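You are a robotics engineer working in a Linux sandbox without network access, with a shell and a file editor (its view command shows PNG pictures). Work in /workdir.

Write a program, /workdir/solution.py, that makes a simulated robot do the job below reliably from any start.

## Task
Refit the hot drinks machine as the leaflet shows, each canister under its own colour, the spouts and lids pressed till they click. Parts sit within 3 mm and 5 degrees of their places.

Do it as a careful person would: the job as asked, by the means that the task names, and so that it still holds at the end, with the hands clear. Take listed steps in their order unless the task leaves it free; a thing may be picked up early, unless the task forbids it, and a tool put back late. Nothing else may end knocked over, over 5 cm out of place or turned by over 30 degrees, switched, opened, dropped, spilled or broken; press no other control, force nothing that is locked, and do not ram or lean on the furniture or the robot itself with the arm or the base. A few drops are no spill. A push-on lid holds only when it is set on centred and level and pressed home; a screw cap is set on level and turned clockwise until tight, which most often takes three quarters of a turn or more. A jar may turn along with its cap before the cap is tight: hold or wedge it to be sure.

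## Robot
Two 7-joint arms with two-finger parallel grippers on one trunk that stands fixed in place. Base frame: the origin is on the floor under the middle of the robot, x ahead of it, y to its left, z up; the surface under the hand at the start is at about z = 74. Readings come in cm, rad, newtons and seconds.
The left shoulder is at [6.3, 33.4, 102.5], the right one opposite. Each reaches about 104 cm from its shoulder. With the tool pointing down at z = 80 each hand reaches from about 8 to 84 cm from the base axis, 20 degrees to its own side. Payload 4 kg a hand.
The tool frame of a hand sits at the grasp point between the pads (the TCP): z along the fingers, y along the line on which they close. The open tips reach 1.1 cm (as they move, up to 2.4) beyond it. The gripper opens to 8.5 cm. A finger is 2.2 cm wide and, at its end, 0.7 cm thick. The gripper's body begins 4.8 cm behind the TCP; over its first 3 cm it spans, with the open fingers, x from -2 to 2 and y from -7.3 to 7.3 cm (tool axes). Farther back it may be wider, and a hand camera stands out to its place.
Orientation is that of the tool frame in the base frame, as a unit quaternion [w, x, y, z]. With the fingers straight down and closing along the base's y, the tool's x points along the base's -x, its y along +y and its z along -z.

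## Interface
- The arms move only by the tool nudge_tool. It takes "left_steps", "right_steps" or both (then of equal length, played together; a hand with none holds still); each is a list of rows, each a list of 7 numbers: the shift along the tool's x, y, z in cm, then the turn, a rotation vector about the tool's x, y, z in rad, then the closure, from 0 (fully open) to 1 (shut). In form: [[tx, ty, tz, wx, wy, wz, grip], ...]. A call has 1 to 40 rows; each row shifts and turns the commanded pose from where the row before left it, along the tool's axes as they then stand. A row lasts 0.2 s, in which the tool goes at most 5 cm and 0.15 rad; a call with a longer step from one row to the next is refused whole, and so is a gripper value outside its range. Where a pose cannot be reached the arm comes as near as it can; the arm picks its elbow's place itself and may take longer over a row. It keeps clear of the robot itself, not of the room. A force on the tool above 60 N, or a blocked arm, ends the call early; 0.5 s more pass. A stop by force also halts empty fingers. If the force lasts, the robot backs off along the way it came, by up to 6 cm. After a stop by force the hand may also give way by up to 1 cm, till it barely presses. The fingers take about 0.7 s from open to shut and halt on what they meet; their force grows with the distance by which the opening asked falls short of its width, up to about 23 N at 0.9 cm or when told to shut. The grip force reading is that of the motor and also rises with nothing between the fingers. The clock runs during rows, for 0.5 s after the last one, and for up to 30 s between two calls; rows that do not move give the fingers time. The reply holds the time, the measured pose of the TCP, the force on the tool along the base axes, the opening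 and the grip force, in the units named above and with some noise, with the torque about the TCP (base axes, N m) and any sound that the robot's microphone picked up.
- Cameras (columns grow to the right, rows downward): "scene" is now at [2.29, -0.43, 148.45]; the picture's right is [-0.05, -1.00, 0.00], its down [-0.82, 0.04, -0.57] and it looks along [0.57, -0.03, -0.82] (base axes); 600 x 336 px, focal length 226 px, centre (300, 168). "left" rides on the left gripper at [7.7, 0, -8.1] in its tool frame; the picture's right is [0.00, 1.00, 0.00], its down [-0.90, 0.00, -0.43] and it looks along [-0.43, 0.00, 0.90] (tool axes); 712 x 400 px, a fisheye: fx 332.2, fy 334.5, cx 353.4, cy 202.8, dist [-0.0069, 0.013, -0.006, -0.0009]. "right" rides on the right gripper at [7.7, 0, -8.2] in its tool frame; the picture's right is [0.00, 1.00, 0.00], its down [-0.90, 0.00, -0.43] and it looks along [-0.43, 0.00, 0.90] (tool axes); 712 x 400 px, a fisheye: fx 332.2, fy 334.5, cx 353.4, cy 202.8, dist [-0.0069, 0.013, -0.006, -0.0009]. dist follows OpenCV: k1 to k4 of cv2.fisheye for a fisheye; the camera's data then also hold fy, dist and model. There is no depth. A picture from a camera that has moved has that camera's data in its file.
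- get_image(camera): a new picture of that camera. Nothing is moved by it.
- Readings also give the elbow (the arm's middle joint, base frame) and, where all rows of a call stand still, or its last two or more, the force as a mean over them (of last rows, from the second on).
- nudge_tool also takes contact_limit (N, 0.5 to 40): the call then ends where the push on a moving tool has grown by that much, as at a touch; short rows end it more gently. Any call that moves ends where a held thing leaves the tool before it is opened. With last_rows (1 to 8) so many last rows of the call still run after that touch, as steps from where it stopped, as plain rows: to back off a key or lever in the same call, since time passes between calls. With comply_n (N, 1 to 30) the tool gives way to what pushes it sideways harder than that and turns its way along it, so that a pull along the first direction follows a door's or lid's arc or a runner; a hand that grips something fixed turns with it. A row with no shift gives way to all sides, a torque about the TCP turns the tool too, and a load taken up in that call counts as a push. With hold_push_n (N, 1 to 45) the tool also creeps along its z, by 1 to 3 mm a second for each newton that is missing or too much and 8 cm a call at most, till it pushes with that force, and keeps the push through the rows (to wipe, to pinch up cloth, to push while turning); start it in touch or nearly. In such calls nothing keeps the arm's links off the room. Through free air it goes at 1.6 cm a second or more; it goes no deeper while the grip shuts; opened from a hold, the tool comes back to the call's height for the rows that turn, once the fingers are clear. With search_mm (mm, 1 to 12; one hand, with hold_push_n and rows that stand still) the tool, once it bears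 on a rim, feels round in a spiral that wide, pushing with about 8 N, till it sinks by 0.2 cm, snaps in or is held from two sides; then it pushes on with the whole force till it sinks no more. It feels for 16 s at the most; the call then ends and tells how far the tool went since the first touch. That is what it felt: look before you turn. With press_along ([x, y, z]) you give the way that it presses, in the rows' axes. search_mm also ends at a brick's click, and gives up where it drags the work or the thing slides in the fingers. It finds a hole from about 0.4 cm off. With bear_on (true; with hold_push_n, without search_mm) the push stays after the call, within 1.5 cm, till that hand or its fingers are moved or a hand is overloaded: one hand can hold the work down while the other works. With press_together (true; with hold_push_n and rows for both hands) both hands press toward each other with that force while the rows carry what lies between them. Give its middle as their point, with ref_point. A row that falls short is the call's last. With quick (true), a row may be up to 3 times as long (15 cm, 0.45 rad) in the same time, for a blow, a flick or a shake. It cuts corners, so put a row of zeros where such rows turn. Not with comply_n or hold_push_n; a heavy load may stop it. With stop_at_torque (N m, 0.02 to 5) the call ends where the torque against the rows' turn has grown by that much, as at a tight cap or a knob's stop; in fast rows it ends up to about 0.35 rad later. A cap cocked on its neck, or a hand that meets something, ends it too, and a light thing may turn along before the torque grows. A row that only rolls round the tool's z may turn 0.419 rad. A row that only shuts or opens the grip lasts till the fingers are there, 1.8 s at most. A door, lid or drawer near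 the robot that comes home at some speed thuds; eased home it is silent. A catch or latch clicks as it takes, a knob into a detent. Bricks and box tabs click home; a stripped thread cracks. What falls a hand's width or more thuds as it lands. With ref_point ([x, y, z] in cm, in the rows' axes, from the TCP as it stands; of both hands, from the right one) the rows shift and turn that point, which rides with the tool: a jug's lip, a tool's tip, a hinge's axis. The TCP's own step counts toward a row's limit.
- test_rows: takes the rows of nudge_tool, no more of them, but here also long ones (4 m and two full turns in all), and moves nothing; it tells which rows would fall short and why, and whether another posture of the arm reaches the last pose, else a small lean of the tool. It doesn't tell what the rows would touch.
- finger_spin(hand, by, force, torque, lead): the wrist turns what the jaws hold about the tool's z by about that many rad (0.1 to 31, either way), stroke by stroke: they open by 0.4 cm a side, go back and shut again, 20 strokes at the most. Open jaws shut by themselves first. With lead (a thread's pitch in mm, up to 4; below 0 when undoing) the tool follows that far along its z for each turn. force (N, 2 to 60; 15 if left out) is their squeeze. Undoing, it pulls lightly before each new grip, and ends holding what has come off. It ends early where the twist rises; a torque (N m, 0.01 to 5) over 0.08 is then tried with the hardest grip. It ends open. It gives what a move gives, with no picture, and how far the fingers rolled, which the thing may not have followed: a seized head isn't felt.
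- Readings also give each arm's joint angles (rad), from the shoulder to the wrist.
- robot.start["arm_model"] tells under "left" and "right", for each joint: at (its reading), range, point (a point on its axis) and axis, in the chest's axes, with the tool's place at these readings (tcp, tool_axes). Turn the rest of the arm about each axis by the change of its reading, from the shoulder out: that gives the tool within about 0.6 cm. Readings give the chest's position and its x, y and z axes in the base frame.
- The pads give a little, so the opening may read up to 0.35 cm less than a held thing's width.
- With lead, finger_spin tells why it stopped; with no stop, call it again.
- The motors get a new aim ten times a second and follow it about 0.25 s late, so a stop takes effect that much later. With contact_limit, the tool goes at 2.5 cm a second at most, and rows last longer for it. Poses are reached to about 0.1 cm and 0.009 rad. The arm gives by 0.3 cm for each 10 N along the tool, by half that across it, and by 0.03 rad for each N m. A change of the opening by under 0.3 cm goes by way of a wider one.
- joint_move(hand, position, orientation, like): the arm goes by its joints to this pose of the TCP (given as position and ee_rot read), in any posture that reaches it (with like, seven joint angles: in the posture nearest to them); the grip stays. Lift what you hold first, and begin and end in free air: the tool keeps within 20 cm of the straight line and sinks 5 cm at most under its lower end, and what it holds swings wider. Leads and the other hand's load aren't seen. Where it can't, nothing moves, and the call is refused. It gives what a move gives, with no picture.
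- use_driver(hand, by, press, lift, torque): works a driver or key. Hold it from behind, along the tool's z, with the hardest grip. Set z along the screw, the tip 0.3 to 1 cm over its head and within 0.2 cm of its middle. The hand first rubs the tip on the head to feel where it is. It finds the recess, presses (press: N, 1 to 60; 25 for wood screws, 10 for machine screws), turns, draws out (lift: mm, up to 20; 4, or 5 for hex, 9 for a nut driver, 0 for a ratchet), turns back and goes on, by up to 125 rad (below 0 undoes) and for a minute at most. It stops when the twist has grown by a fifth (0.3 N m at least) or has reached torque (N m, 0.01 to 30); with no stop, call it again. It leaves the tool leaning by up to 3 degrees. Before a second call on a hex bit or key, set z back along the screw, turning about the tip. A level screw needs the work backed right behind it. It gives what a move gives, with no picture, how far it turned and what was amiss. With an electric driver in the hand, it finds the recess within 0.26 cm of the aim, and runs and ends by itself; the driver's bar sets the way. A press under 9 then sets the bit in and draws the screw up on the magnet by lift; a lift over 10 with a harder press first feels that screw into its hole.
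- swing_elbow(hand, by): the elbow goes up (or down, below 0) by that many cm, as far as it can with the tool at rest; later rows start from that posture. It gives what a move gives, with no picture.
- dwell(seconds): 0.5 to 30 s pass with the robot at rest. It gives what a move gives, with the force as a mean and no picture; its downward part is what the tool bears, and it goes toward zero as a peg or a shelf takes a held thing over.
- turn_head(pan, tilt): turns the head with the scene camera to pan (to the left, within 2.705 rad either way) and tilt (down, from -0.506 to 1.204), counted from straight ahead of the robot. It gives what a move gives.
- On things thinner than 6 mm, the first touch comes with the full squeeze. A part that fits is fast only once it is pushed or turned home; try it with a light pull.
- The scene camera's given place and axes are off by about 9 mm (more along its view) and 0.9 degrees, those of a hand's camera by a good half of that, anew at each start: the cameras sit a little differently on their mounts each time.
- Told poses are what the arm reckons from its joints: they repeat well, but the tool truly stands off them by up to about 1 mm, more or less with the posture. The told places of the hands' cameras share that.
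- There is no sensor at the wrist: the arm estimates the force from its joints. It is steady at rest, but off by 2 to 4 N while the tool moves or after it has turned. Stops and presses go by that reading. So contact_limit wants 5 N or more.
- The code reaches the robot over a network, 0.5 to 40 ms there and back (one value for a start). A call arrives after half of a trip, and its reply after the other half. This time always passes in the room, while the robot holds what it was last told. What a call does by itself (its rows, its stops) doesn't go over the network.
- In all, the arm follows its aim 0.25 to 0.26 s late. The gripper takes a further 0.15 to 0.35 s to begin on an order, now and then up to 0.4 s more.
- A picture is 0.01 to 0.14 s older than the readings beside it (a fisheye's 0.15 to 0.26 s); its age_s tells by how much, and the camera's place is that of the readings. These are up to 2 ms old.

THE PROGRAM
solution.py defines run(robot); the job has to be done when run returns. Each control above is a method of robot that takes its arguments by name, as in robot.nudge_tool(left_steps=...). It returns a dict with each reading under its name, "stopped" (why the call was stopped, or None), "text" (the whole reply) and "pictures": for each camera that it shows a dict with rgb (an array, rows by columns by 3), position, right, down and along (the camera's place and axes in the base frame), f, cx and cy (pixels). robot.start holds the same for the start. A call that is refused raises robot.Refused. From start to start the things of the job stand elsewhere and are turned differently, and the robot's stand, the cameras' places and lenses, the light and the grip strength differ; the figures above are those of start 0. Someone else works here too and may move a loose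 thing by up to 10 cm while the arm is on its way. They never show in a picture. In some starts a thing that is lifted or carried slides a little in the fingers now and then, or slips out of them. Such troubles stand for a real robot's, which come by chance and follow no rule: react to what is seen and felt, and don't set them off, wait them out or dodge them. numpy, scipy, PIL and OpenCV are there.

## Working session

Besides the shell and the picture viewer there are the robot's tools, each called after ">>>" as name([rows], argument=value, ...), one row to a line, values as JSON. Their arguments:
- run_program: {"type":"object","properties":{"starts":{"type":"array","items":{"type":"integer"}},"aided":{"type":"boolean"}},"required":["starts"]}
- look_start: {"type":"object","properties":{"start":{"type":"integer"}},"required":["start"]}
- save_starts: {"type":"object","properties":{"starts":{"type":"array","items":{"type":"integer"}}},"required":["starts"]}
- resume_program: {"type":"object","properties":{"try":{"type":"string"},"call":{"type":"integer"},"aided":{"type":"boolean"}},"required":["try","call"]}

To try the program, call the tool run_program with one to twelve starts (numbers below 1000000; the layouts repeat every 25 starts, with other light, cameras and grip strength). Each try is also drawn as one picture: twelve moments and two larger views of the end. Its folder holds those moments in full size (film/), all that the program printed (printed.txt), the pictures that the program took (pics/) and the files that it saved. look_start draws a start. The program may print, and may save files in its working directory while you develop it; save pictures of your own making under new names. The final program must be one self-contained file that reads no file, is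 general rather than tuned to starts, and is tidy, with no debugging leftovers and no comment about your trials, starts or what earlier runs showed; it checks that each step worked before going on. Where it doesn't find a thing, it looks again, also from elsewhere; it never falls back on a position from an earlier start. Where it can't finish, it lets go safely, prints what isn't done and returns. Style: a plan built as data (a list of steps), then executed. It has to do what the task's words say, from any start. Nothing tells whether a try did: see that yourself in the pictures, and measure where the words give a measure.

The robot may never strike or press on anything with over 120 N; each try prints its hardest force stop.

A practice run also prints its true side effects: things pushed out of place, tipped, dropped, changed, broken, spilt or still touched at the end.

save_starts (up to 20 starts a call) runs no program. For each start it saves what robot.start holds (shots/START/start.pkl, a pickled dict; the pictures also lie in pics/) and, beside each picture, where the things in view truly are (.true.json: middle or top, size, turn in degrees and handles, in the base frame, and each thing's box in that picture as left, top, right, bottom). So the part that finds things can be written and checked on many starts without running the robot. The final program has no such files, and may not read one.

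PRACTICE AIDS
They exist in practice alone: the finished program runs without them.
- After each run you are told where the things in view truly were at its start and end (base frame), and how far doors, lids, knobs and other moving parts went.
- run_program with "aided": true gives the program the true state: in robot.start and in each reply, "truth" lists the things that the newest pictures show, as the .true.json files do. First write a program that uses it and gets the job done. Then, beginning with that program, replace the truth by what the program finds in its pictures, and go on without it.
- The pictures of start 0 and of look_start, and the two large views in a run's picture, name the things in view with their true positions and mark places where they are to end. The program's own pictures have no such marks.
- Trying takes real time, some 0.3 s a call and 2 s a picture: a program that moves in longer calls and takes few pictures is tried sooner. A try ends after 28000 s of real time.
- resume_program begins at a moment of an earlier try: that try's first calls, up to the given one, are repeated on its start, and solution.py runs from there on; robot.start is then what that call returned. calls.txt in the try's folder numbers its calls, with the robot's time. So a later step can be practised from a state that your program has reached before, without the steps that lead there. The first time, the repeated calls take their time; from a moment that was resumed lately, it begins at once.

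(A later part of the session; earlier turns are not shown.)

```bash
cd /workdir; ls; wc -l src/*.py dev/*.py; ls runs
```

```text
build.py
dev
pics
runs
shots
solution.py
src
start0
   182 src/a_geom.py
   172 src/b_shapes.py
   262 src/c_vision.py
   194 src/d_arm.py
   110 src/e_world.py
   107 src/f_planner.py
   251 src/g_grasps.py
   391 src/h_job.py
    56 src/i_plan.py
    45 dev/ba.py
    55 dev/base.py
   103 dev/bundle.py
    35 dev/cam.py
    11 dev/ch.py
    14 dev/det.py
    38 dev/dims.py
    53 dev/e1.py
   152 dev/eng.py
    14 dev/errs.py
    21 dev/fitm.py
    32 dev/fitp.py
    12 dev/kinsurvey.py
    25 dev/plantest.py
     4 dev/prep.py
    37 dev/rd.py
    47 dev/rec.py
     6 dev/sub.py
    11 dev/t.py
    18 dev/verdict.py
  2458 total
002_start1
004_start0
005_start0
006_start0
007_start0
008_start0
009_start0
010_start1
010_start18
010_start7
011_start17
011_start18
011_start2
011_start20
011_start22
011_start4
011_start5
011_start7
011_start8
011_start9
012_start0
012_start2
013_start0
013_start16
013_start3
013_start6
```

```bash
cd /workdir; cat src/a_geom.py src/b_shapes.py
```

```text
import functools
import itertools
from dataclasses import dataclass

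import cv2
import numpy as np
from scipy import ndimage, optimize
from scipy.spatial import ConvexHull
from scipy.spatial.transform import Rotation

TABLE = 74.0
HANDS = ("left", "right")


# ---------------------------------------------------------------- poses (4 x 4, cm and degrees)

def shift(x=0.0, y=0.0, z=0.0):
    pose = np.eye(4)
    pose[:3, 3] = x, y, z
    return pose


def turn(axis, degrees):
    pose = np.eye(4)
    pose[:3, :3] = Rotation.from_euler(axis, degrees, degrees=True).as_matrix()
    return pose


def twist(vector):
    """The pose of a shift (cm) and a rotation vector (rad)."""
    pose = shift(*vector[:3])
    pose[:3, :3] = Rotation.from_rotvec(vector[3:]).as_matrix()
    return pose


def untwist(pose):
    return np.r_[pose[:3, 3], Rotation.from_matrix(pose[:3, :3]).as_rotvec()]


def inverse(pose):
    back = np.eye(4)
    back[:3, :3] = pose[:3, :3].T
    back[:3, 3] = -pose[:3, 3] @ pose[:3, :3]
    return back


def apply(pose, points):
    return np.asarray(points, float) @ pose[:3, :3].T + pose[:3, 3]


def unit(vectors):
    return vectors / (np.linalg.norm(vectors, axis=-1, keepdims=True) + 1e-12)


def apart(a, b):
    """Distance (cm) and angle (degrees) between two poses."""
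    step = untwist(inverse(a) @ b)
    return np.linalg.norm(step[:3]), np.degrees(np.linalg.norm(step[3:]))


def yaw_of(pose):
    return np.degrees(np.arctan2(pose[1, 0], pose[0, 0]))


def heading_of(tool):
    return np.degrees(np.arctan2(-tool[..., 0, 1], tool[..., 1, 1]))


def wrap(degrees):
    return (degrees + 180) % 360 - 180


def pointing(heading=0.0, lean=0.0):
    """Fingers down and the camera toward the robot; lean tips the fingers away from the camera."""
    return turn("z", heading) @ turn("y", 180 - lean)


# ---------------------------------------------------------------- shapes

class Solid:
    """A convex piece in one paint, with points spread along its edges."""

    def __init__(self, corners, paint=None, spacing=0.5):
        self.corners, self.paint = np.array(corners, float), paint
        hull = ConvexHull(self.corners)
        self.planes = np.unique(hull.equations.round(5), axis=0)
        self.triangles = self.corners[hull.simplices]
        self.middle = self.corners.mean(0)
        self.radius = np.linalg.norm(self.corners - self.middle, axis=1).max()
        ends, shares, faces = [], [], []
        for a, others in enumerate(hull.neighbors):
            for k, b in enumerate(others):
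                normals = hull.equations[[a, b], :3]
                if a < b and normals[0] @ normals[1] < 0.9999:
                    pair = np.delete(hull.simplices[a], k)
                    count = max(1, round(np.linalg.norm(np.subtract(*self.corners[pair])) / spacing))
                    ends += [pair] * count
                    faces += [normals] * count
                    shares += list((np.arange(count) + 0.5) / count)
        self.ends, self.shares, self.faces = np.array(ends), np.array(shares)[:, None], np.array(faces)
        first, second = self.corners[self.ends[:, 0]], self.corners[self.ends[:, 1]]
        self.points, self.tangents = first + (second - first) * self.shares, unit(second - first)

    def gap(self, points):
        """How far points lie outside (at least); below zero inside."""
        return (points @ self.planes[:, :3].T + self.planes[:, 3]).max(-1)

    def hit(self, origin, rays):
        """How far along each ray the piece begins; infinite for a miss."""
        reach = np.full(len(rays), np.inf)
        to_middle = self.middle - origin
        near = to_middle @ to_middle - (rays @ to_middle) ** 2 < self.radius ** 2
        if near.any():
            slope = rays[near] @ self.planes[:, :3].T + 1e-12
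            steps = -(self.planes[:, :3] @ origin + self.planes[:, 3]) / slope
            enter = np.where(slope < 0, steps, 0).max(1)
            leave = np.where(slope > 0, steps, np.inf).min(1)
            reach[near] = np.where(enter < leave, enter, np.inf)
        return reach


def box(xs, ys, zs, paint=None, spacing=0.5):
    return Solid(list(itertools.product(xs, ys, zs)), paint, spacing)


def lathe(profile, paint=None, at=(0, 0), sides=24):
    """A body of revolution about an upright axis; the profile lists (radius, height)."""
    angles = np.arange(sides) * 2 * np.pi / sides
    swell = 2 / (1 + np.cos(np.pi / sides))
    return Solid([(at[0] + swell * r * np.cos(a), at[1] + swell * r * np.sin(a), z)
                  for r, z in profile for a in angles], paint, 0.35)


def first_hit(bodies, origin, rays):
    """Distance to the first of the bodies [(solids, pose)] along each ray, and that solid's paint."""
    reach, paint = np.full(len(rays), np.inf), np.full(len(rays), "", "U8")
    for solids, pose in bodies:
        start, directions = apply(inverse(pose), origin), rays @ pose[:3, :3]
        for solid in solids:
            distance = solid.hit(start, directions)
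            paint[distance < reach] = solid.paint or "other"
            reach = np.minimum(reach, distance)
    return reach, paint


def skin(solids, spacing, radius=0.0):
    """Balls (x, y, z, radius) that cover the solids' faces."""
    points = [solid.corners for solid in solids]
    for solid in solids:
        for triangle in solid.triangles:
            count = int(np.linalg.norm(triangle - np.roll(triangle, 1, 0), axis=1).max() / spacing * 1.5) + 1
            shares = np.array([(i, j, count - i - j) for i in range(count + 1) for j in range(count + 1 - i)])
            points.append(shares @ triangle / count)
    corners, points = np.concatenate(points[:len(solids)]), np.concatenate(points)
    kept = np.unique(np.floor(points / spacing), axis=0, return_index=True)[1]
    points = np.r_[corners[::1 + len(corners) // 100], points[kept]]
    return np.c_[points, np.full(len(points), radius)]


def carried(balls, poses):
    """The balls at each of the poses."""
    poses = np.reshape(poses, (-1, 4, 4))
    points = balls[:, :3] @ poses[:, :3, :3].transpose(0, 2, 1) + poses[:, None, :3, 3]
    return np.dstack([points, np.broadcast_to(balls[:, 3], points.shape[:2])])


def clearance(balls, bodies, enough=3.0):
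    """For each set of balls, the least gap to the bodies [(solids, pose)], counted up to enough."""
    least = np.full(len(balls), float(enough))
    low, high = (balls[..., :3] - balls[..., 3:]).min(1) - enough, (balls[..., :3] + balls[..., 3:]).max(1) + enough
    for solids, pose in bodies:
        for solid in solids:
            corners = apply(pose, solid.corners)
            first, last = corners.min(0), corners.max(0)
            sets = np.flatnonzero(((low < last) & (high > first)).all(1))
            if len(sets):
                near = balls[sets]
                rough = np.maximum(first - near[..., :3], near[..., :3] - last).max(2) - near[..., 3]
                which = np.nonzero(rough < least[sets, None])
                gaps = solid.gap(apply(inverse(pose), near[which][:, :3])) - near[which][:, 3]
                np.minimum.at(least, sets[which[0]], np.maximum(gaps, rough[which]))
    return least
# ---------------------------------------------------------------- the machine and its parts

LANE = 4.4


def machine_shape():
    """Origin on the table between the two holes of the shelf, x into the machine, y to the left."""
    wide = (-9.98, 9.98)
    solids = [box((-6.82, 4.35), wide, (0, 1.08), "case", 1), box((4.35, 17.0), wide, (0, 19.4), "case", 1),
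              box((-3.24, 4.35), wide, (11.19, 12.4), "case", 1), box((17.0, 24.1), wide, (0, 38.95), "case", 1),
              box((1.9, 4.35), (-8.68, 8.68), (1.24, 2.28), "black")]
    for side, colour in ((1, "green"), (-1, "red")):
        lane = side * LANE
        rail = ((-6.6, 9.88), (-6.6, 8.55), (-5.31, 8.13), (1.9, 8.13), (1.9, 9.88))
        guide = ((2.93, 19.6), (2.93, 20.26), (3.17, 20.63), (3.49, 20.63), (3.49, 19.6))
        stop = ((15.32, 19.6), (15.32, 20.26), (15.54, 20.63), (15.7, 20.63), (15.7, 19.6))
        solids += [Solid([(x, side * y, z) for x, y in rail for z in (1.24, 2.36)], "black"),
                   box((-3.29, -3.14), (side * 1.43, side * 7.37), (11.38, 12.22), colour),
                   lathe([(1.46, 12.3), (1.46, 12.44)], "steel", (0, lane)),
                   box((4.6, 5.0), (lane - 2.38, lane + 2.38), (19.6, 19.97), "black"),
                   Solid([(x, lane + y, z) for x, z in stop for y in (-2.38, 2.38)], "black")]
        solids += [Solid([(x, lane + way * y, z) for y, z in guide for x in (5.73, 14.67)], "black")
                   for way in (-1, 1)]
    return solids


MACHINE = machine_shape()


@dataclass(frozen=True)
class Grip:
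    """Two opposite faces by which a part can be held."""

    width: float
    heights: tuple
    half_length: float = 0.05
    x: float = 0.0
    heading: float = 0.0
    dislike: float = 0.0


@dataclass(eq=False)
class Kind:
    """A sort of part. Its frame has the origin under its foot, and the machine's axes once it is fitted."""

    name: str
    solids: list
    paints: tuple  # those by which it is found
    folds: int  # how many turns about z leave it the same; 0 for a round part
    grips: tuple = ()
    rests: tuple = (np.eye(4),)  # the ways in which it may lie on the table

    def balls(self):
        return skin(self.solids, 0.9)

    def symmetries(self):
        return np.array([turn("z", angle) for angle in np.arange(0, 360, 360 / (self.folds or 24))])

    def yaws(self, pose):
        """The turns on the table that make a difference."""
        folds = self.folds if abs(pose[2, 2]) > 0.95 else 1
        return np.arange(0, 360 / folds, 10) if folds else [0]

    def rested(self, pose, table):
        """The way of lying on the table that is nearest to the pose."""
        rest = max(self.rests, key=lambda rest: rest[2, :3] @ pose[2, :3])
        level = pose @ inverse(rest)
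        return shift(*level[:2, 3], table) @ turn("z", yaw_of(level)) @ rest

    def misfit(self, pose, seat):
        """How far (cm, degrees) a pose is from a seat."""
        distance, angle = min((apart(pose, seat @ symmetry) for symmetry in self.symmetries), key=lambda gap: gap[1])
        return distance, angle if self.folds else np.degrees(np.arccos(min(1, pose[:3, 2] @ seat[:3, 2])))


def tray_shape():
    deep, wide, high = (-3.94, 3.94), (-7.86, 7.86), (0.1, 2.56)
    solids = [box(deep, wide, (0.1, 0.4), "black")]
    for side in (-1, 1):
        solids += [box(deep, (side * 6.9, side * 7.86), (0.1, 1.9), "black"),
                   box(deep, (side * 7.6, side * 7.86), high, "black"),
                   box((side * 3.68, side * 3.94), wide, high, "black")]
    return solids


def canister_kind(name, colour, level):
    ring = np.arange(16) * np.pi / 8
    outlet = [(x, 0.91 * np.cos(a), 1.53 + 0.91 * np.sin(a)) for x in (-4.94, -7.62) for a in ring]
    solids = [box((-4.94, 4.94), (-2.73, 2.73), (0.08, 2.42), colour), Solid(outlet, colour, 0.2),
              box((-4.74, 4.74), (-2.54, 2.54), (level - 0.1, level), "powder")]
    for side in (-1, 1):
        solids += [box((side * 4.75, side * 4.9), (-2.72, 2.72), (2.42, 10.5), "steel"),
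                   box((-4.9, 4.9), (side * 2.55, side * 2.72), (2.42, 10.5), "steel")]
    grips = [Grip(5.6, (7, 10.45), 2, x, dislike=abs(x) / 3) for x in (0, -2.5, 2.5)]
    grips += [Grip(0.2, (7.6, 10.45), 2, x, 90, 2.5) for x in (-4.87, 4.87)]
    return Kind(name, solids, (colour, "powder"), 1, grips)


TRAY = Kind("drip tray", tray_shape(), ("black",), 2, [Grip(0.3, (0.3, 2.55), 2, -3.85, 90)])
GRILLE = Kind("grille", [box((-3.54, 3.54), (-7.57, 7.57), (0, 0.39), "steel"),
                         box((-1.33, 1.33), (-0.47, 0.47), (0.39, 1.92), "black", 0.3)], ("steel", "black"), 2,
              [Grip(1.0, (0.4, 1.95), 1.3)])
SPOUT = Kind("spout", [lathe([(1.56, 2.82), (1.56, 4.48)], "black"),
                       lathe([(0.43, 0), (0.71, 0.83), (0.71, 2.82)], "black", sides=12)], ("black",), 0,
             [Grip(3.2, (2.85, 4.5))],
             (np.eye(4), shift(-3.2, 0, 1.6) @ turn("y", 90), shift(0, 0, 4.6) @ turn("y", 180)))
FUNNEL = Kind("funnel", [lathe([(2.0, 0), (2.0, 1.23)], "steel"), lathe([(2.53, 4.3), (2.53, 4.39)], "shade"),
                         lathe([(2.06, 1.23), (2.8, 2.64), (2.81, 4.37)], "steel")], ("shade",), 0,
              [Grip(5.65, (2.8, 4.4))])
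TRAP = Kind("steam trap", [lathe([(2.82, 0.67), (2.82, 1.79)], "blue"), lathe([(2.5, 0.1), (2.5, 0.67)], "blue"),
                           lathe([(1.45, 1.75), (1.45, 1.81)])], ("blue",), 0, [Grip(5.7, (0.65, 1.8))])
TEA = canister_kind("tea canister", "green", 7.5)
COFFEE = canister_kind("coffee canister", "red", 5.88)
CHUTE = Kind("chute", [lathe([(1.32, 0.04), (1.65, 0.86), (1.65, 4.11), (1.42, 4.33)], "yellow"),
                       box((0, 3.98), (-1.35, 1.35), (3.94, 4.14), "yellow"),
                       *(box((0, 3.98), (side * 1.15, side * 1.35), (1.83, 4.14), "yellow") for side in (-1, 1))],
             ("yellow",), 1, [Grip(3.4, (1, 4.1)), Grip(5.65, (1.9, 4.1), 1, 1.15, 90, 1.5)])
LID = Kind("lid", [box((-5.04, 5.04), (-2.86, 2.86), (0.52, 1.0), "black"),
                   box((-4.6, 4.6), (-2.4, 2.4), (0, 0.52), "black"),
                   box((-2.16, 2.16), (-0.65, 0.65), (1.0, 2.42), "black")], ("black",), 2,
           [Grip(1.4, (1.0, 2.45), 2), Grip(4.4, (1.0, 2.45), 0.5, 0, 90, 1.5)])
HOLDER = Kind("spout holder", [box((-2.31, 2.31), (-6.75, 6.75), (0, 0.26), "teal"),
                               *(lathe([(1.33, 0.26), (1.33, 3.28)], "teal", (0, y)) for y in (-4.5, 4.5))],
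              ("teal",), 2)

# ---------------------------------------------------------------- the hand, in the tool frame

CAMERA = np.array([7.7, 0.0, -8.1])
WIDEST = 8.5
HAND_BODY = [box((-2, 2), (-4.2, 4.2), (-8.5, -4.7)), lathe([(3.2, -8), (3.8, -10), (3.8, -14)], sides=12),
             box((-5.5, -3.2), (-2, 2), (-12, -8)), box((6.4, 9.9), (-1.7, 1.7), (-11.8, -7.9)),
             box((3, 8), (-1.2, 1.2), (-14, -10.5)), box((-4, 8.5), (-4.7, 4.7), (-21, -14))]
HAND_BULK = np.array([(0, 0, -2, 5), (0, 0, -8, 7.5), (6, 0, -12, 5), (2, 0, -17, 7), (0, 0, -24, 5.5)], float)


def fingertip(opening):
    """How far the fingertips reach beyond the TCP."""
    return np.sqrt(5.75 ** 2 - (opening / 2 - 0.57) ** 2) - 3.3


@functools.lru_cache(maxsize=None)
def gripper(opening):
    """Pads, finger roots and linkages, with the jaws that wide."""
    half, tip = opening / 2, fingertip(opening)
    crank = np.arcsin(3.7 / 5.75) - np.arcsin((half - 0.57) / 5.75) - 0.12
    out, back = 3.06 + 3.17 * np.cos(crank), -8.35 + 3.17 * np.sin(crank)
    pieces = ((1.1, [(half, tip), (half + 0.75, tip), (half + 1.5, tip - 2.4), (half + 1.5, tip - 3.8),
                     (half, tip - 3.8)]),
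              (1.45, [(half + 0.2, tip - 3.7), (half + 1.6, tip - 3.4), (half + 3.2, tip - 4.7),
                      (half + 3.0, tip - 5.7), (half + 0.2, tip - 5.0)]),
              (2.0, [(half + 0.1, tip - 4.1), (half + 1.3, tip - 3.9), (half + 3.2, tip - 5.0),
                     (out + 1.0, back + 0.6), (out + 0.8, back - 0.9), (3.0, -9.4), (0.6, -7.6)]))
    return [Solid([(x, side * y, z) for x in (-width, width) for y, z in outline], spacing=2)
            for width, outline in pieces for side in (-1, 1)]


@functools.lru_cache(maxsize=None)
def hand_balls(opening):
    """The whole hand up to the wrist as balls; the bulky pieces get a margin."""
    pieces = gripper(opening)
    wrist = [(0, 0, z, 5.5) for z in (-22, -25, -28, -31)]
    return np.r_[skin(pieces[:2], 0.8), skin(pieces[2:], 1.3, 0.1), skin(HAND_BODY[:3], 1.3, 0.15),
                 skin(HAND_BODY[3:], 2.0, 0.5), wrist]


# The table, the wall, the leaflets at the back and the neighbouring jobs, in the machine's frame.
ROOM = [box((-150, 150), (-150, 150), (-10, 0), spacing=99), box((40, 60), (-150, 150), (0, 150), spacing=99),
        box((23, 60), (-150, 0), (0, 29), spacing=99), box((-40, 60), (50, 150), (0, 24), spacing=99),
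        box((-40, 60), (-150, -55), (0, 6), spacing=99)]
UNSEEN = [box((-40, 60), (-150, 150), (0, 12), spacing=99)]
```

```bash
cd /workdir; cat src/c_vision.py src/d_arm.py
```

```text
# ---------------------------------------------------------------- pictures

# Weights of the relative steps in red, green and blue that mark the way into each paint.
PAINTS = {"black": (-0.2, -0.35, -0.15), "shade": (-0.9, -1.0, -0.3), "case": (0.6, 1.0, 0.4),
          "blue": (-0.8, 0.0, 0.8), "yellow": (0.4, 0.4, -0.8), "red": (1.0, -0.7, -0.3),
          "green": (-1.0, 1.5, -0.5), "teal": (-1.0, 0.5, 0.5), "steel": (0.6, 1.0, 0.4),
          "powder": (0.9, 0.0, -0.9)}
EITHER_WAY = ("case", "steel")


class View:
    """A picture of a hand's fisheye camera, with the pose and opening of that hand."""

    def __init__(self, picture, hand, tool, opening):
        self.hand, self.tool, self.opening = hand, tool, opening
        self.rgb = cv2.GaussianBlur(np.asarray(picture["rgb"], np.uint8), (0, 0), 0.6)
        axes = np.array([picture["right"], picture["down"], picture["along"]], float).T
        self.told = shift(*picture["position"])
        self.told[:3, :3] = Rotation.from_matrix(axes).as_matrix()
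        self.pose = self.told
        self.focal = np.array([picture["f"], picture["fy"]], float)
        self.centre = np.array([picture["cx"], picture["cy"]], float) - 0.5
        self.distortion = np.r_[np.array(picture["dist"], float)[::-1], 1.0]

    def pixels(self, local):
        """Where points given in the camera's axes show."""
        radius = np.hypot(local[..., 0], local[..., 1]) + 1e-9
        angle = np.minimum(np.arctan2(radius, local[..., 2]), 1.5)
        scale = angle * np.polyval(self.distortion, angle ** 2) / radius
        return self.centre + self.focal * local[..., :2] * scale[..., None]

    def project(self, points):
        return self.pixels(apply(inverse(self.pose), points))

    def rays(self):
        """The directions in which every fourth pixel of every fourth row looks."""
        rows, columns = np.mgrid[:self.rgb.shape[0]:4, :self.rgb.shape[1]:4]
        flat = (np.dstack([columns, rows]) - self.centre) / self.focal
        angle = np.linalg.norm(flat, axis=-1, keepdims=True)
        return np.dstack([unit(flat) * np.sin(angle), np.cos(angle)]) @ self.pose[:3, :3].T

    def shows(self, pixels, border=6):
        size = np.array(self.rgb.shape[1::-1])
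        return (((pixels > border) & (pixels < size - 1 - border)).all(-1)
                & (np.linalg.norm((pixels - self.centre) / self.focal, axis=-1) < 0.98))

    def colours(self, pixels):
        flat = pixels.reshape(len(pixels), -1, 2).astype(np.float32)
        values = cv2.remap(self.rgb, flat, None, cv2.INTER_LINEAR, borderMode=cv2.BORDER_REPLICATE)
        return values.reshape(pixels.shape[:-1] + (3,)).astype(np.float32)

    def fingers(self):
        return gripper(round(self.opening, 1)), self.tool


class Outline:
    """The points of a shape's edges that a view should show, in the shape's own frame."""

    def __init__(self, solids, pose, view, others=()):
        self.view = view
        eye = apply(inverse(pose), view.pose[:3, 3])
        found = []
        for number, solid in enumerate(solids):
            if solid.paint not in PAINTS:
                continue
            rays = unit(solid.points - eye)
            facing = np.einsum("nfk,nk->nf", solid.faces, rays) < 0
            keep = facing.sum(1) == 1
            if solid.paint == "case":
                keep = facing.any(1) & (solid.points[:, 2] > 0.05)
                for other in solids:
                    keep &= (other is solid) | (other.gap(solid.points) > 0.05)
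            outward = unit(np.cross(solid.tangents, rays))
            outward *= np.where((outward * solid.faces.sum(1)).sum(1) < 0, -1, 1)[:, None]
            found.append((solid.points[keep], solid.tangents[keep], outward[keep],
                          np.full(keep.sum(), solid.paint, "U8"), np.c_[np.full(keep.sum(), number), np.flatnonzero(keep)]))
        points, tangents, outward, paints, ids = map(np.concatenate, zip(*found))
        reach = np.linalg.norm(points - eye, axis=1)
        aside = outward * (1.6 * reach / view.focal[0])[:, None]
        rays = unit(np.r_[points - aside, points + aside] - eye) @ pose[:3, :3].T
        depth, met = first_hit([(solids, pose), view.fingers(), *others], view.pose[:3, 3], rays)
        (inner_depth, outer_depth), (inner, outer) = depth.reshape(2, -1), met.reshape(2, -1)
        keep = (inner == paints) & (outer_depth > reach - 0.6) & view.shows(view.project(apply(pose, points)))
        keep &= np.where(paints == "case", inner_depth > reach - 0.6, outer != paints)
        self.points, self.tangents, self.outward, self.ids = points[keep], tangents[keep], outward[keep], ids[keep]
        self.weights = np.array([PAINTS[paint] for paint in paints[keep]], np.float32).reshape(-1, 3)
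        self.either_way = np.isin(paints[keep], EITHER_WAY)

    def steps(self, to_camera, reach):
        """Pixels, their outward normals, and the strength of an edge at each offset along those."""
        pixels, ahead, beside = (self.view.pixels(apply(to_camera, self.points + 0.05 * step))
                                 for step in (0, self.tangents, self.outward))
        along = unit(ahead - pixels)
        normals = along[:, ::-1] * (1, -1)
        normals *= np.where((normals * (beside - pixels)).sum(1) < 0, -1, 1)[:, None]
        offsets = np.arange(-reach - 1, reach + 2)[:, None, None]
        spots = (pixels[:, None, None] + offsets * normals[:, None, None]
                 + np.array([-2, -0.7, 0.7, 2])[:, None] * along[:, None, None])
        profile = self.view.colours(spots).mean(2)
        level = (profile.max(1) + profile.min(1)) / 2 + 12
        strength = np.einsum("nlc,nc->nl", profile[:, :-2] - profile[:, 2:], self.weights / level)
        return pixels, normals, np.where(self.either_way[:, None], abs(strength), strength)

    def match(self, to_camera, width):
        """Pixels, normals, the offset to the most likely edge, and its strength."""
        reach = int(2.2 * width) + 2
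        pixels, normals, strength = self.steps(to_camera, reach)
        before, middle, after = strength[:, :-2], strength[:, 1:-1], strength[:, 2:]
        offsets = np.arange(1 - reach, reach) + np.clip(
            (after - before) / (2 * (2 * middle - before - after) + 1e-6), -0.5, 0.5)
        peaks = np.where((middle >= before) & (middle > after) & (middle > 0.05), middle, 0)
        best = np.arange(len(pixels)), (np.minimum(peaks, 0.5) * np.exp(-0.5 * (offsets / width) ** 2)).argmax(1)
        return pixels, normals, offsets[best], peaks[best]


def fit(outlines, to_camera, spreads, widths, values):
    """The parameters with which to_camera(view, parameters) lays the outlines on the pictures' edges."""
    spreads = np.asarray(spreads, float)
    nudges = np.diag(spreads * 1e-3)
    outlines = [outline for outline in outlines if len(outline.points)]
    for width in widths if outlines else ():
        slopes, offsets, weights = [], [], []
        for outline in outlines:
            view = outline.view
            pixels, normals, offset, strength = outline.match(to_camera(view, values), width)
            moved = np.array([view.pixels(apply(to_camera(view, values + nudge), outline.points)) for nudge in nudges])
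            slopes.append(((moved - pixels) * normals).sum(2).T / nudges.diagonal())
            offsets.append(offset)
            weights.append(np.minimum(strength / 0.25, 1))
        slopes, offsets, weights = map(np.concatenate, (slopes, offsets, weights))
        step = np.zeros(len(spreads))
        for scale in np.array([1.0, 0.6, 0.4, 0.3]) * width + 0.2:
            trust = weights / (1 + ((offsets - slopes @ step) / scale) ** 2) ** 1.5 / max(1.0, width / 2) ** 2 / 4
            information = (slopes.T * trust) @ slopes + np.diag(spreads ** -2.0)
            step = np.linalg.solve(information, (slopes.T * trust) @ offsets - values / spreads ** 2)
        values = values + step
    return values


def support(outlines, pose):
    """The share of the outlines' points that lie on an edge of their kind, and the number of points."""
    hits = [np.zeros(0)]
    for outline in outlines:
        if len(outline.points):
            to_camera = inverse(outline.view.pose) @ pose
            reach = np.linalg.norm(apply(to_camera, outline.points), axis=1)
            slack = np.maximum(1.3, 0.07 * outline.view.focal[0] / reach)
            _, _, offset, strength = outline.match(to_camera, slack.mean() + 0.2)
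            hits.append(np.minimum(strength / 0.1, 1) * np.exp(-0.5 * (offset / slack) ** 4))
    hits = np.concatenate(hits)
    return hits.sum() / (len(hits) + 5), len(hits)


def refine(solids, pose, views, spreads, widths, others=(), frame=None):
    """A shape's pose fitted to the views, with its support; spreads bound the shift and turn in the frame."""
    spreads = np.asarray(spreads, float)
    frame = shift(*pose[:3, 3]) if frame is None else frame
    free, start = np.flatnonzero(spreads), inverse(frame) @ pose

    def placed(values):
        change = np.zeros(6)
        change[free] = values
        return frame @ twist(change) @ start

    values = np.zeros(len(free))
    for stage in widths:
        outlines = [Outline(solids, pose, view, others) for view in views]
        values = fit(outlines, lambda view, values: inverse(view.pose) @ placed(values), spreads[free], stage, values)
        pose = placed(values)
    return (pose, *support(outlines, pose))


# ---------------------------------------------------------------- coarse search

CELL = 0.4


def ramp(values, low, high):
    return np.clip((values - low) / (high - low), 0, 1)


def cues(view, table):
    """For each paint, how much each pixel looks like it, judged against the table top's colour."""
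    rgb = view.rgb.astype(np.float32) + 6
    sample = rgb[::4, ::4][table]
    sample = sample[sample.sum(1) >= np.median(sample.sum(1))]
    red, green, blue = np.log(rgb / np.median(sample, 0)).transpose(2, 0, 1)
    light = (red + green + blue) / 3
    plain = ramp(abs(red - blue) + abs(2 * green - red - blue), 0.75, 0.45)
    return {"black": ramp(light, -0.4, -0.8) * plain,
            "steel": ramp(blue - red, 0.02, 0.1) * ramp(light, -0.8, -0.6) * plain,
            "shade": (ramp(blue - red, 0.0, 0.08) + ramp(light, -0.1, -0.35)) / 2 * ramp(light, -1.2, -0.9) * plain,
            "blue": ramp(blue - red, 0.4, 0.7) * ramp(blue - green, 0.15, 0.3),
            "yellow": ramp(green - blue, 0.3, 0.55),
            "red": ramp(red - green, 0.35, 0.6) * ramp(green - blue, 0.2, 0.05),
            "green": ramp(green - red, 0.15, 0.35) * ramp(green - blue, -0.05, 0.05),
            "teal": ramp(green - red, 0.2, 0.4) * ramp(abs(green - blue), 0.3, 0.2),
            "powder": ramp(red - blue, 0.12, 0.28) * ramp(red - green, 0.06, 0.14) * ramp(green - blue, 0.45, 0.3)}


def stencil(solids, pose, paints):
    """What a shape shows from above: for each paint and height, weights inside (+) and around (-) it."""
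    corners = apply(pose, np.concatenate([solid.corners for solid in solids if solid.paint in paints]))
    half = int((np.hypot(*corners[:, :2].T).max() + 1.6) / CELL)
    grid = (np.mgrid[-half:half + 1, -half:half + 1].reshape(2, -1).T) * CELL
    depth, met = first_hit([(solids, pose)], np.array([0, 0, 5000.0]), unit(np.c_[grid, np.full(len(grid), -5000)]))
    height, met = (5000 - depth).reshape(2 * half + 1, -1), met.reshape(2 * half + 1, -1)
    layers = []
    for paint in paints:
        inside = met == paint
        if inside.any():
            away, nearest = ndimage.distance_transform_edt(~inside, CELL, return_indices=True)
            around = (away > 0.45) & (away < 1.4)
            level = np.round(height[tuple(nearest)] - 0.2)
            weights = (inside / inside.sum() - around / around.sum()) / len(paints)
            layers += [(paint, z, np.float32(weights * (level == z))) for z in np.unique(level[inside])]
    return layers


class Chart:
    """A stretch of the table, with the paints that the views show at any height over it."""

    def __init__(self, views, xs, ys, table, bodies=()):
        self.views, self.table, self.layers = [], table, {}
        self.grid = np.stack(np.meshgrid(np.arange(*xs, CELL), np.arange(*ys, CELL), indexing="ij"), -1)
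        for view in views:
            rays = view.rays()
            depth = first_hit([view.fingers(), *bodies], view.pose[:3, 3], rays.reshape(-1, 3))[0]
            depth = ndimage.minimum_filter(depth.reshape(rays.shape[:2]), 3)
            bare = np.isinf(depth) & (rays[..., 2] < -0.6) & (rays @ view.pose[:3, 2] > 0.6)
            if bare.sum() > 200:
                self.views.append((view, cues(view, bare), np.float32(np.minimum(depth, 999))))

    def layer(self, paint, height):
        if height not in self.layers:
            points = np.dstack([self.grid, np.full(self.grid.shape[:2], self.table + height)])
            sums, total = {}, np.full(points.shape[:2], 1e-3)
            for view, maps, depth in self.views:
                pixels, way = np.float32(view.project(points)), points - view.pose[:3, 3]
                reach = np.linalg.norm(way, axis=-1)
                free = cv2.remap(depth, pixels / 4, None, cv2.INTER_NEAREST) > reach - 1
                weight = view.shows(pixels) * free * (way[..., 2] / reach) ** 6 * (40 / reach)
                total += weight
                for name, cue in maps.items():
                    sums[name] = sums.get(name, 0) + weight * cv2.remap(cue, pixels, None, cv2.INTER_LINEAR)
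            self.layers[height] = {name: np.float32(value / total) for name, value in sums.items()}
        return self.layers[height].get(paint, np.zeros(self.grid.shape[:2], np.float32))

    def search(self, layers, yaws, count):
        """The places and turns at which the stencil fits best, as (score, pose on the table)."""
        scores = []
        for yaw in yaws:
            score = 0
            for paint, height, weights in layers:
                middle = (len(weights) - 1) / 2
                turned = cv2.warpAffine(weights, cv2.getRotationMatrix2D((middle, middle), yaw, 1), weights.shape)
                score = score + cv2.filter2D(self.layer(paint, height), -1, turned, borderType=cv2.BORDER_CONSTANT)
            scores.append(score)
        best, which = np.max(scores, 0), np.argmax(scores, 0)
        peaks = np.argwhere((best == ndimage.maximum_filter(best, 11)) & (best > 0.1))
        peaks = sorted(map(tuple, peaks), key=lambda peak: -best[peak])[:count]
        return [(best[peak], shift(*self.grid[peak], self.table) @ turn("z", yaws[which[peak]])) for peak in peaks]
# ---------------------------------------------------------------- the arms' joints

class Arm:
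    """Kinematics of one arm, for many postures at once."""

    def __init__(self, start, hand):
        model = start["arm_model"][hand]
        chest = shift(*start["chest position"])
        chest[:3, :3] = np.array(start["chest axes"]).T
        self.zero = np.array(model["at"])
        self.low, self.high = np.array(model["range"]).T
        self.points = apply(chest, model["point"])
        self.axes = unit(np.array(model["axis"])) @ chest[:3, :3].T
        self.tool = shift(*model["tcp"])
        self.tool[:3, :3] = Rotation.from_matrix(np.array(model["tool_axes"]).T).as_matrix()
        self.tool = chest @ self.tool
        self.side = 1 if hand == "left" else -1

    def forward(self, joints):
        """Tool poses, and a point on each joint's axis with that axis."""
        joints = np.atleast_2d(joints)
        pose = np.tile(np.eye(4), (len(joints), 1, 1))
        points, axes = [], []
        for point, axis, angle in zip(self.points, self.axes, (joints - self.zero).T):
            points.append(pose[:, :3, :3] @ point + pose[:, :3, 3])
            axes.append(pose[:, :3, :3] @ axis)
            cross = np.cross(np.eye(3), axis)
            step = np.tile(np.eye(4), (len(joints), 1, 1))
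            step[:, :3, :3] += np.sin(angle)[:, None, None] * cross + (1 - np.cos(angle))[:, None, None] * (cross @ cross)
            step[:, :3, 3] = point - step[:, :3, :3] @ point
            pose = pose @ step
        return pose @ self.tool, np.stack(points, 1), np.stack(axes, 1)

    def solve(self, poses, seeds, rounds, margin, ease=np.ones(7)):
        """The postures next to the seeds that give the poses, and which of them do."""
        poses = np.reshape(poses, (-1, 4, 4))
        low, high = self.low + margin, self.high - margin
        joints = np.clip(np.broadcast_to(seeds, (len(poses), 7)), low, high)
        for _ in range(rounds):
            tools, points, axes = self.forward(joints)
            error = np.c_[(poses[:, :3, 3] - tools[:, :3, 3]) / 30,
                          Rotation.from_matrix(poses[:, :3, :3] @ tools[:, :3, :3].transpose(0, 2, 1)).as_rotvec()]
            size = np.linalg.norm(error, axis=1)
            if size.max() < 1e-3:
                break
            slopes = np.concatenate([np.cross(axes, tools[:, None, :3, 3] - points) / 30, axes], 2) * ease[:, None]
            for _ in range(2):
                step = ease * (slopes @ np.linalg.solve(slopes.transpose(0, 2, 1) @ slopes + 2e-3 * np.eye(6),
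                                                        error[..., None]))[..., 0]
                slopes = slopes * ~(((joints >= high) & (step > 0)) | ((joints <= low) & (step < 0)))[..., None]
            joints = np.clip(joints + step / np.maximum(1, abs(step).max(1, keepdims=True) / 0.4), low, high)
        return joints, size < 3e-3

    def track(self, poses, joints):
        """The postures that the arm passes through along the poses; None if it can't follow them."""
        postures = []
        for pose in poses:
            (joints,), (reached,) = self.solve(pose, joints, 8, 0.02)
            if not reached or joints[3] < 0.25:
                return None
            postures.append(joints)
        return np.array(postures)

    def wrist(self, poses):
        """The way from the shoulder to the wrist."""
        return poses[..., :3, 3] - 31 * poses[..., :3, 2] - self.points[1]

    def within_reach(self, poses):
        return abs(np.linalg.norm(self.wrist(poses), axis=-1) - 48.7) < 24.2

    def bearing(self, poses):
        wrists = self.wrist(poses)
        return np.degrees(np.arctan2(wrists[..., 1], wrists[..., 0]))

    def roll(self, poses, joints=None):
        """How far the tool is wound from the middle of its range; given a posture, on that one's side."""
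        roll = wrap(heading_of(poses) - self.bearing(poses) + 180)
        if joints is not None:
            now = -self.side * np.degrees(joints[6] + joints[4] * np.cos(joints[5]))
            roll = now + wrap(roll - now)
        return roll

    def guess(self, poses, joints=None):
        """Postures with the elbow up for the poses, and which of them reach."""
        poses = np.reshape(poses, (-1, 4, 4))
        seeds = np.tile([0, 0.4, 0, 1.5, 0, 1.2, 0], (len(poses), 1))
        seeds[:, [0, 6]] = -self.side * np.radians(np.c_[self.bearing(poses), self.roll(poses, joints)])
        postures, reached = self.solve(poses, seeds, 30, 0.07, np.array([1, 1, 0.35, 1, 1, 1, 1]))
        return postures, reached & (postures[:, 3] > 0.3)

    def links(self, joints):
        """Balls along the arm from its foot to the wrist, for each posture."""
        points = self.forward(joints)[1]
        ends = [points[:, 1] - (0, 0, 28), points[:, 1], points[:, 3], points[:, 5]]
        spots = np.stack([a + (b - a) * share for a, b in zip(ends, ends[1:]) for share in np.arange(1, 8) / 7], 1)
        return np.dstack([spots, np.full(spots.shape[:2], 6.0)])


class Trouble(Exception):
    """Something didn't go as planned."""


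class Slid(Exception):
    """The held part has moved in the fingers."""


class Hand:
    """One arm with its gripper and camera: its last readings, and the calls that move it."""

    def __init__(self, robot, name):
        self.robot, self.name, self.arm = robot, name, Arm(robot.start, name)
        self.closure, self.mount, self.clicked = 0.0, np.zeros(6), False
        self.load, self.grasp = None, None
        self.parking = shift(28, 66 * self.arm.side, 110)
        self.parked = self.arm.guess(self.parking @ pointing(self.arm.bearing(self.parking) - 90))[0][0]
        self.read(robot.start)

    def read(self, reply):
        self.pose = shift(*reply[self.name + "_position"])
        self.pose[:3, :3] = Rotation.from_quat(np.roll(reply[self.name + "_ee_rot"], -1)).as_matrix()
        self.joints = np.array(reply[self.name + "_joint angles"])
        self.opening = reply[self.name + "_grip_width"]
        self.force = np.array(reply[self.name + "_force"])
        self.clicked |= any(word in str(reply.get("heard")) for word in ("snap", "click"))
        return reply.get("stopped")

    def rows(self, poses):
        return [[*untwist(inverse(a) @ b).tolist(), self.closure] for a, b in zip([self.pose, *poses], poses)]

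    def follow(self, poses, rest=2, **guards):
        """Goes through the poses and comes to rest; returns why it stopped early, if it did."""
        rows = self.rows(list(poses)) + [[0.0] * 6 + [self.closure]] * rest
        for first in range(0, len(rows), 40):
            stopped = self.read(self.robot.nudge_tool(**{self.name + "_steps": rows[first:first + 40]}, **guards))
            if stopped:
                return stopped
        return None

    def glide(self, goal, corners=(), stride=0.5, limit=7):
        """Goes slowly to a near pose, and stops at a touch; returns why it stopped, if it did."""
        return self.follow(sweep(self.pose, goal, corners, stride=stride), contact_limit=limit)

    def feel(self, force, way, **search):
        """Presses that way (in the base's axes) with the force."""
        return self.follow([], 5, hold_push_n=force, press_along=(way @ self.pose[:3, :3]).tolist(), **search)

    def balls(self):
        """The hand and its load, in the tool frame."""
        balls = hand_balls(round(self.opening, 1))
        return np.r_[balls, carried(self.load.kind.balls, inverse(self.grasp.tool))[0]] if self.load else balls

    def carrying(self):
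        return [(self.load.kind.solids, self.pose @ inverse(self.grasp.tool))] if self.load else []

    def can_follow(self, poses):
        sparse = list(poses)[::-1][::1 + len(poses) // 40][::-1]
        return "fall short" not in self.robot.test_rows(**{self.name + "_steps": self.rows(sparse)})["text"]

    def set_jaws(self, opening):
        closure = float(np.clip(1 - opening / WIDEST, 0, 1))
        if closure != self.closure:
            self.closure = closure
            self.follow([], 1)

    def take_posture(self, joints):
        pose = self.arm.forward(joints)[0][0]
        self.read(self.robot.joint_move(hand=self.name, position=pose[:3, 3].tolist(), like=list(joints),
                                        orientation=np.roll(Rotation.from_matrix(pose[:3, :3]).as_quat(), 1).tolist()))

    def view(self, reply=None):
        picture = (reply or self.robot.get_image(camera=self.name))["pictures"][self.name]
        view = View(picture, self.name, self.pose, self.opening)
        view.pose = view.told @ twist(self.mount)
        return view


def sweep(start, goal, corners=(), spin=None, stride=4.0):
    """Poses from start to goal by way of the corners, turning about the vertical by spin degrees."""
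    spin = wrap(heading_of(goal) - heading_of(start)) if spin is None else spin
    rest = untwist(inverse(turn("z", spin) @ start) @ goal)[3:]
    points = np.array([start[:3, 3], *corners, goal[:3, 3]])
    lengths = np.linalg.norm(np.diff(points, axis=0), axis=1)
    shares = np.linalg.norm(np.diff(points[:, :2], axis=0), axis=1)
    shares[len(shares) // 2] += 1e-3
    shares /= shares.sum()
    angle = np.radians(abs(spin)) + np.linalg.norm(rest)
    counts = np.ceil(np.maximum(lengths / stride, shares * angle / min(0.13, stride / 20))).astype(int)
    marks = np.concatenate([leg + np.arange(1, count + 1) / count for leg, count in enumerate(np.maximum(counts, 1))])
    done = np.interp(marks, range(len(points)), np.r_[0, shares.cumsum()])[:, None]
    poses = np.tile(np.eye(4), (len(marks), 1, 1))
    poses[:, :3, :3] = (Rotation.from_rotvec(done * (0, 0, np.radians(spin))).as_matrix() @ start[:3, :3]
                        @ Rotation.from_rotvec(done * rest).as_matrix())
    poses[:, :3, 3] = np.array([np.interp(marks, range(len(points)), column) for column in points.T]).T
    return poses
```

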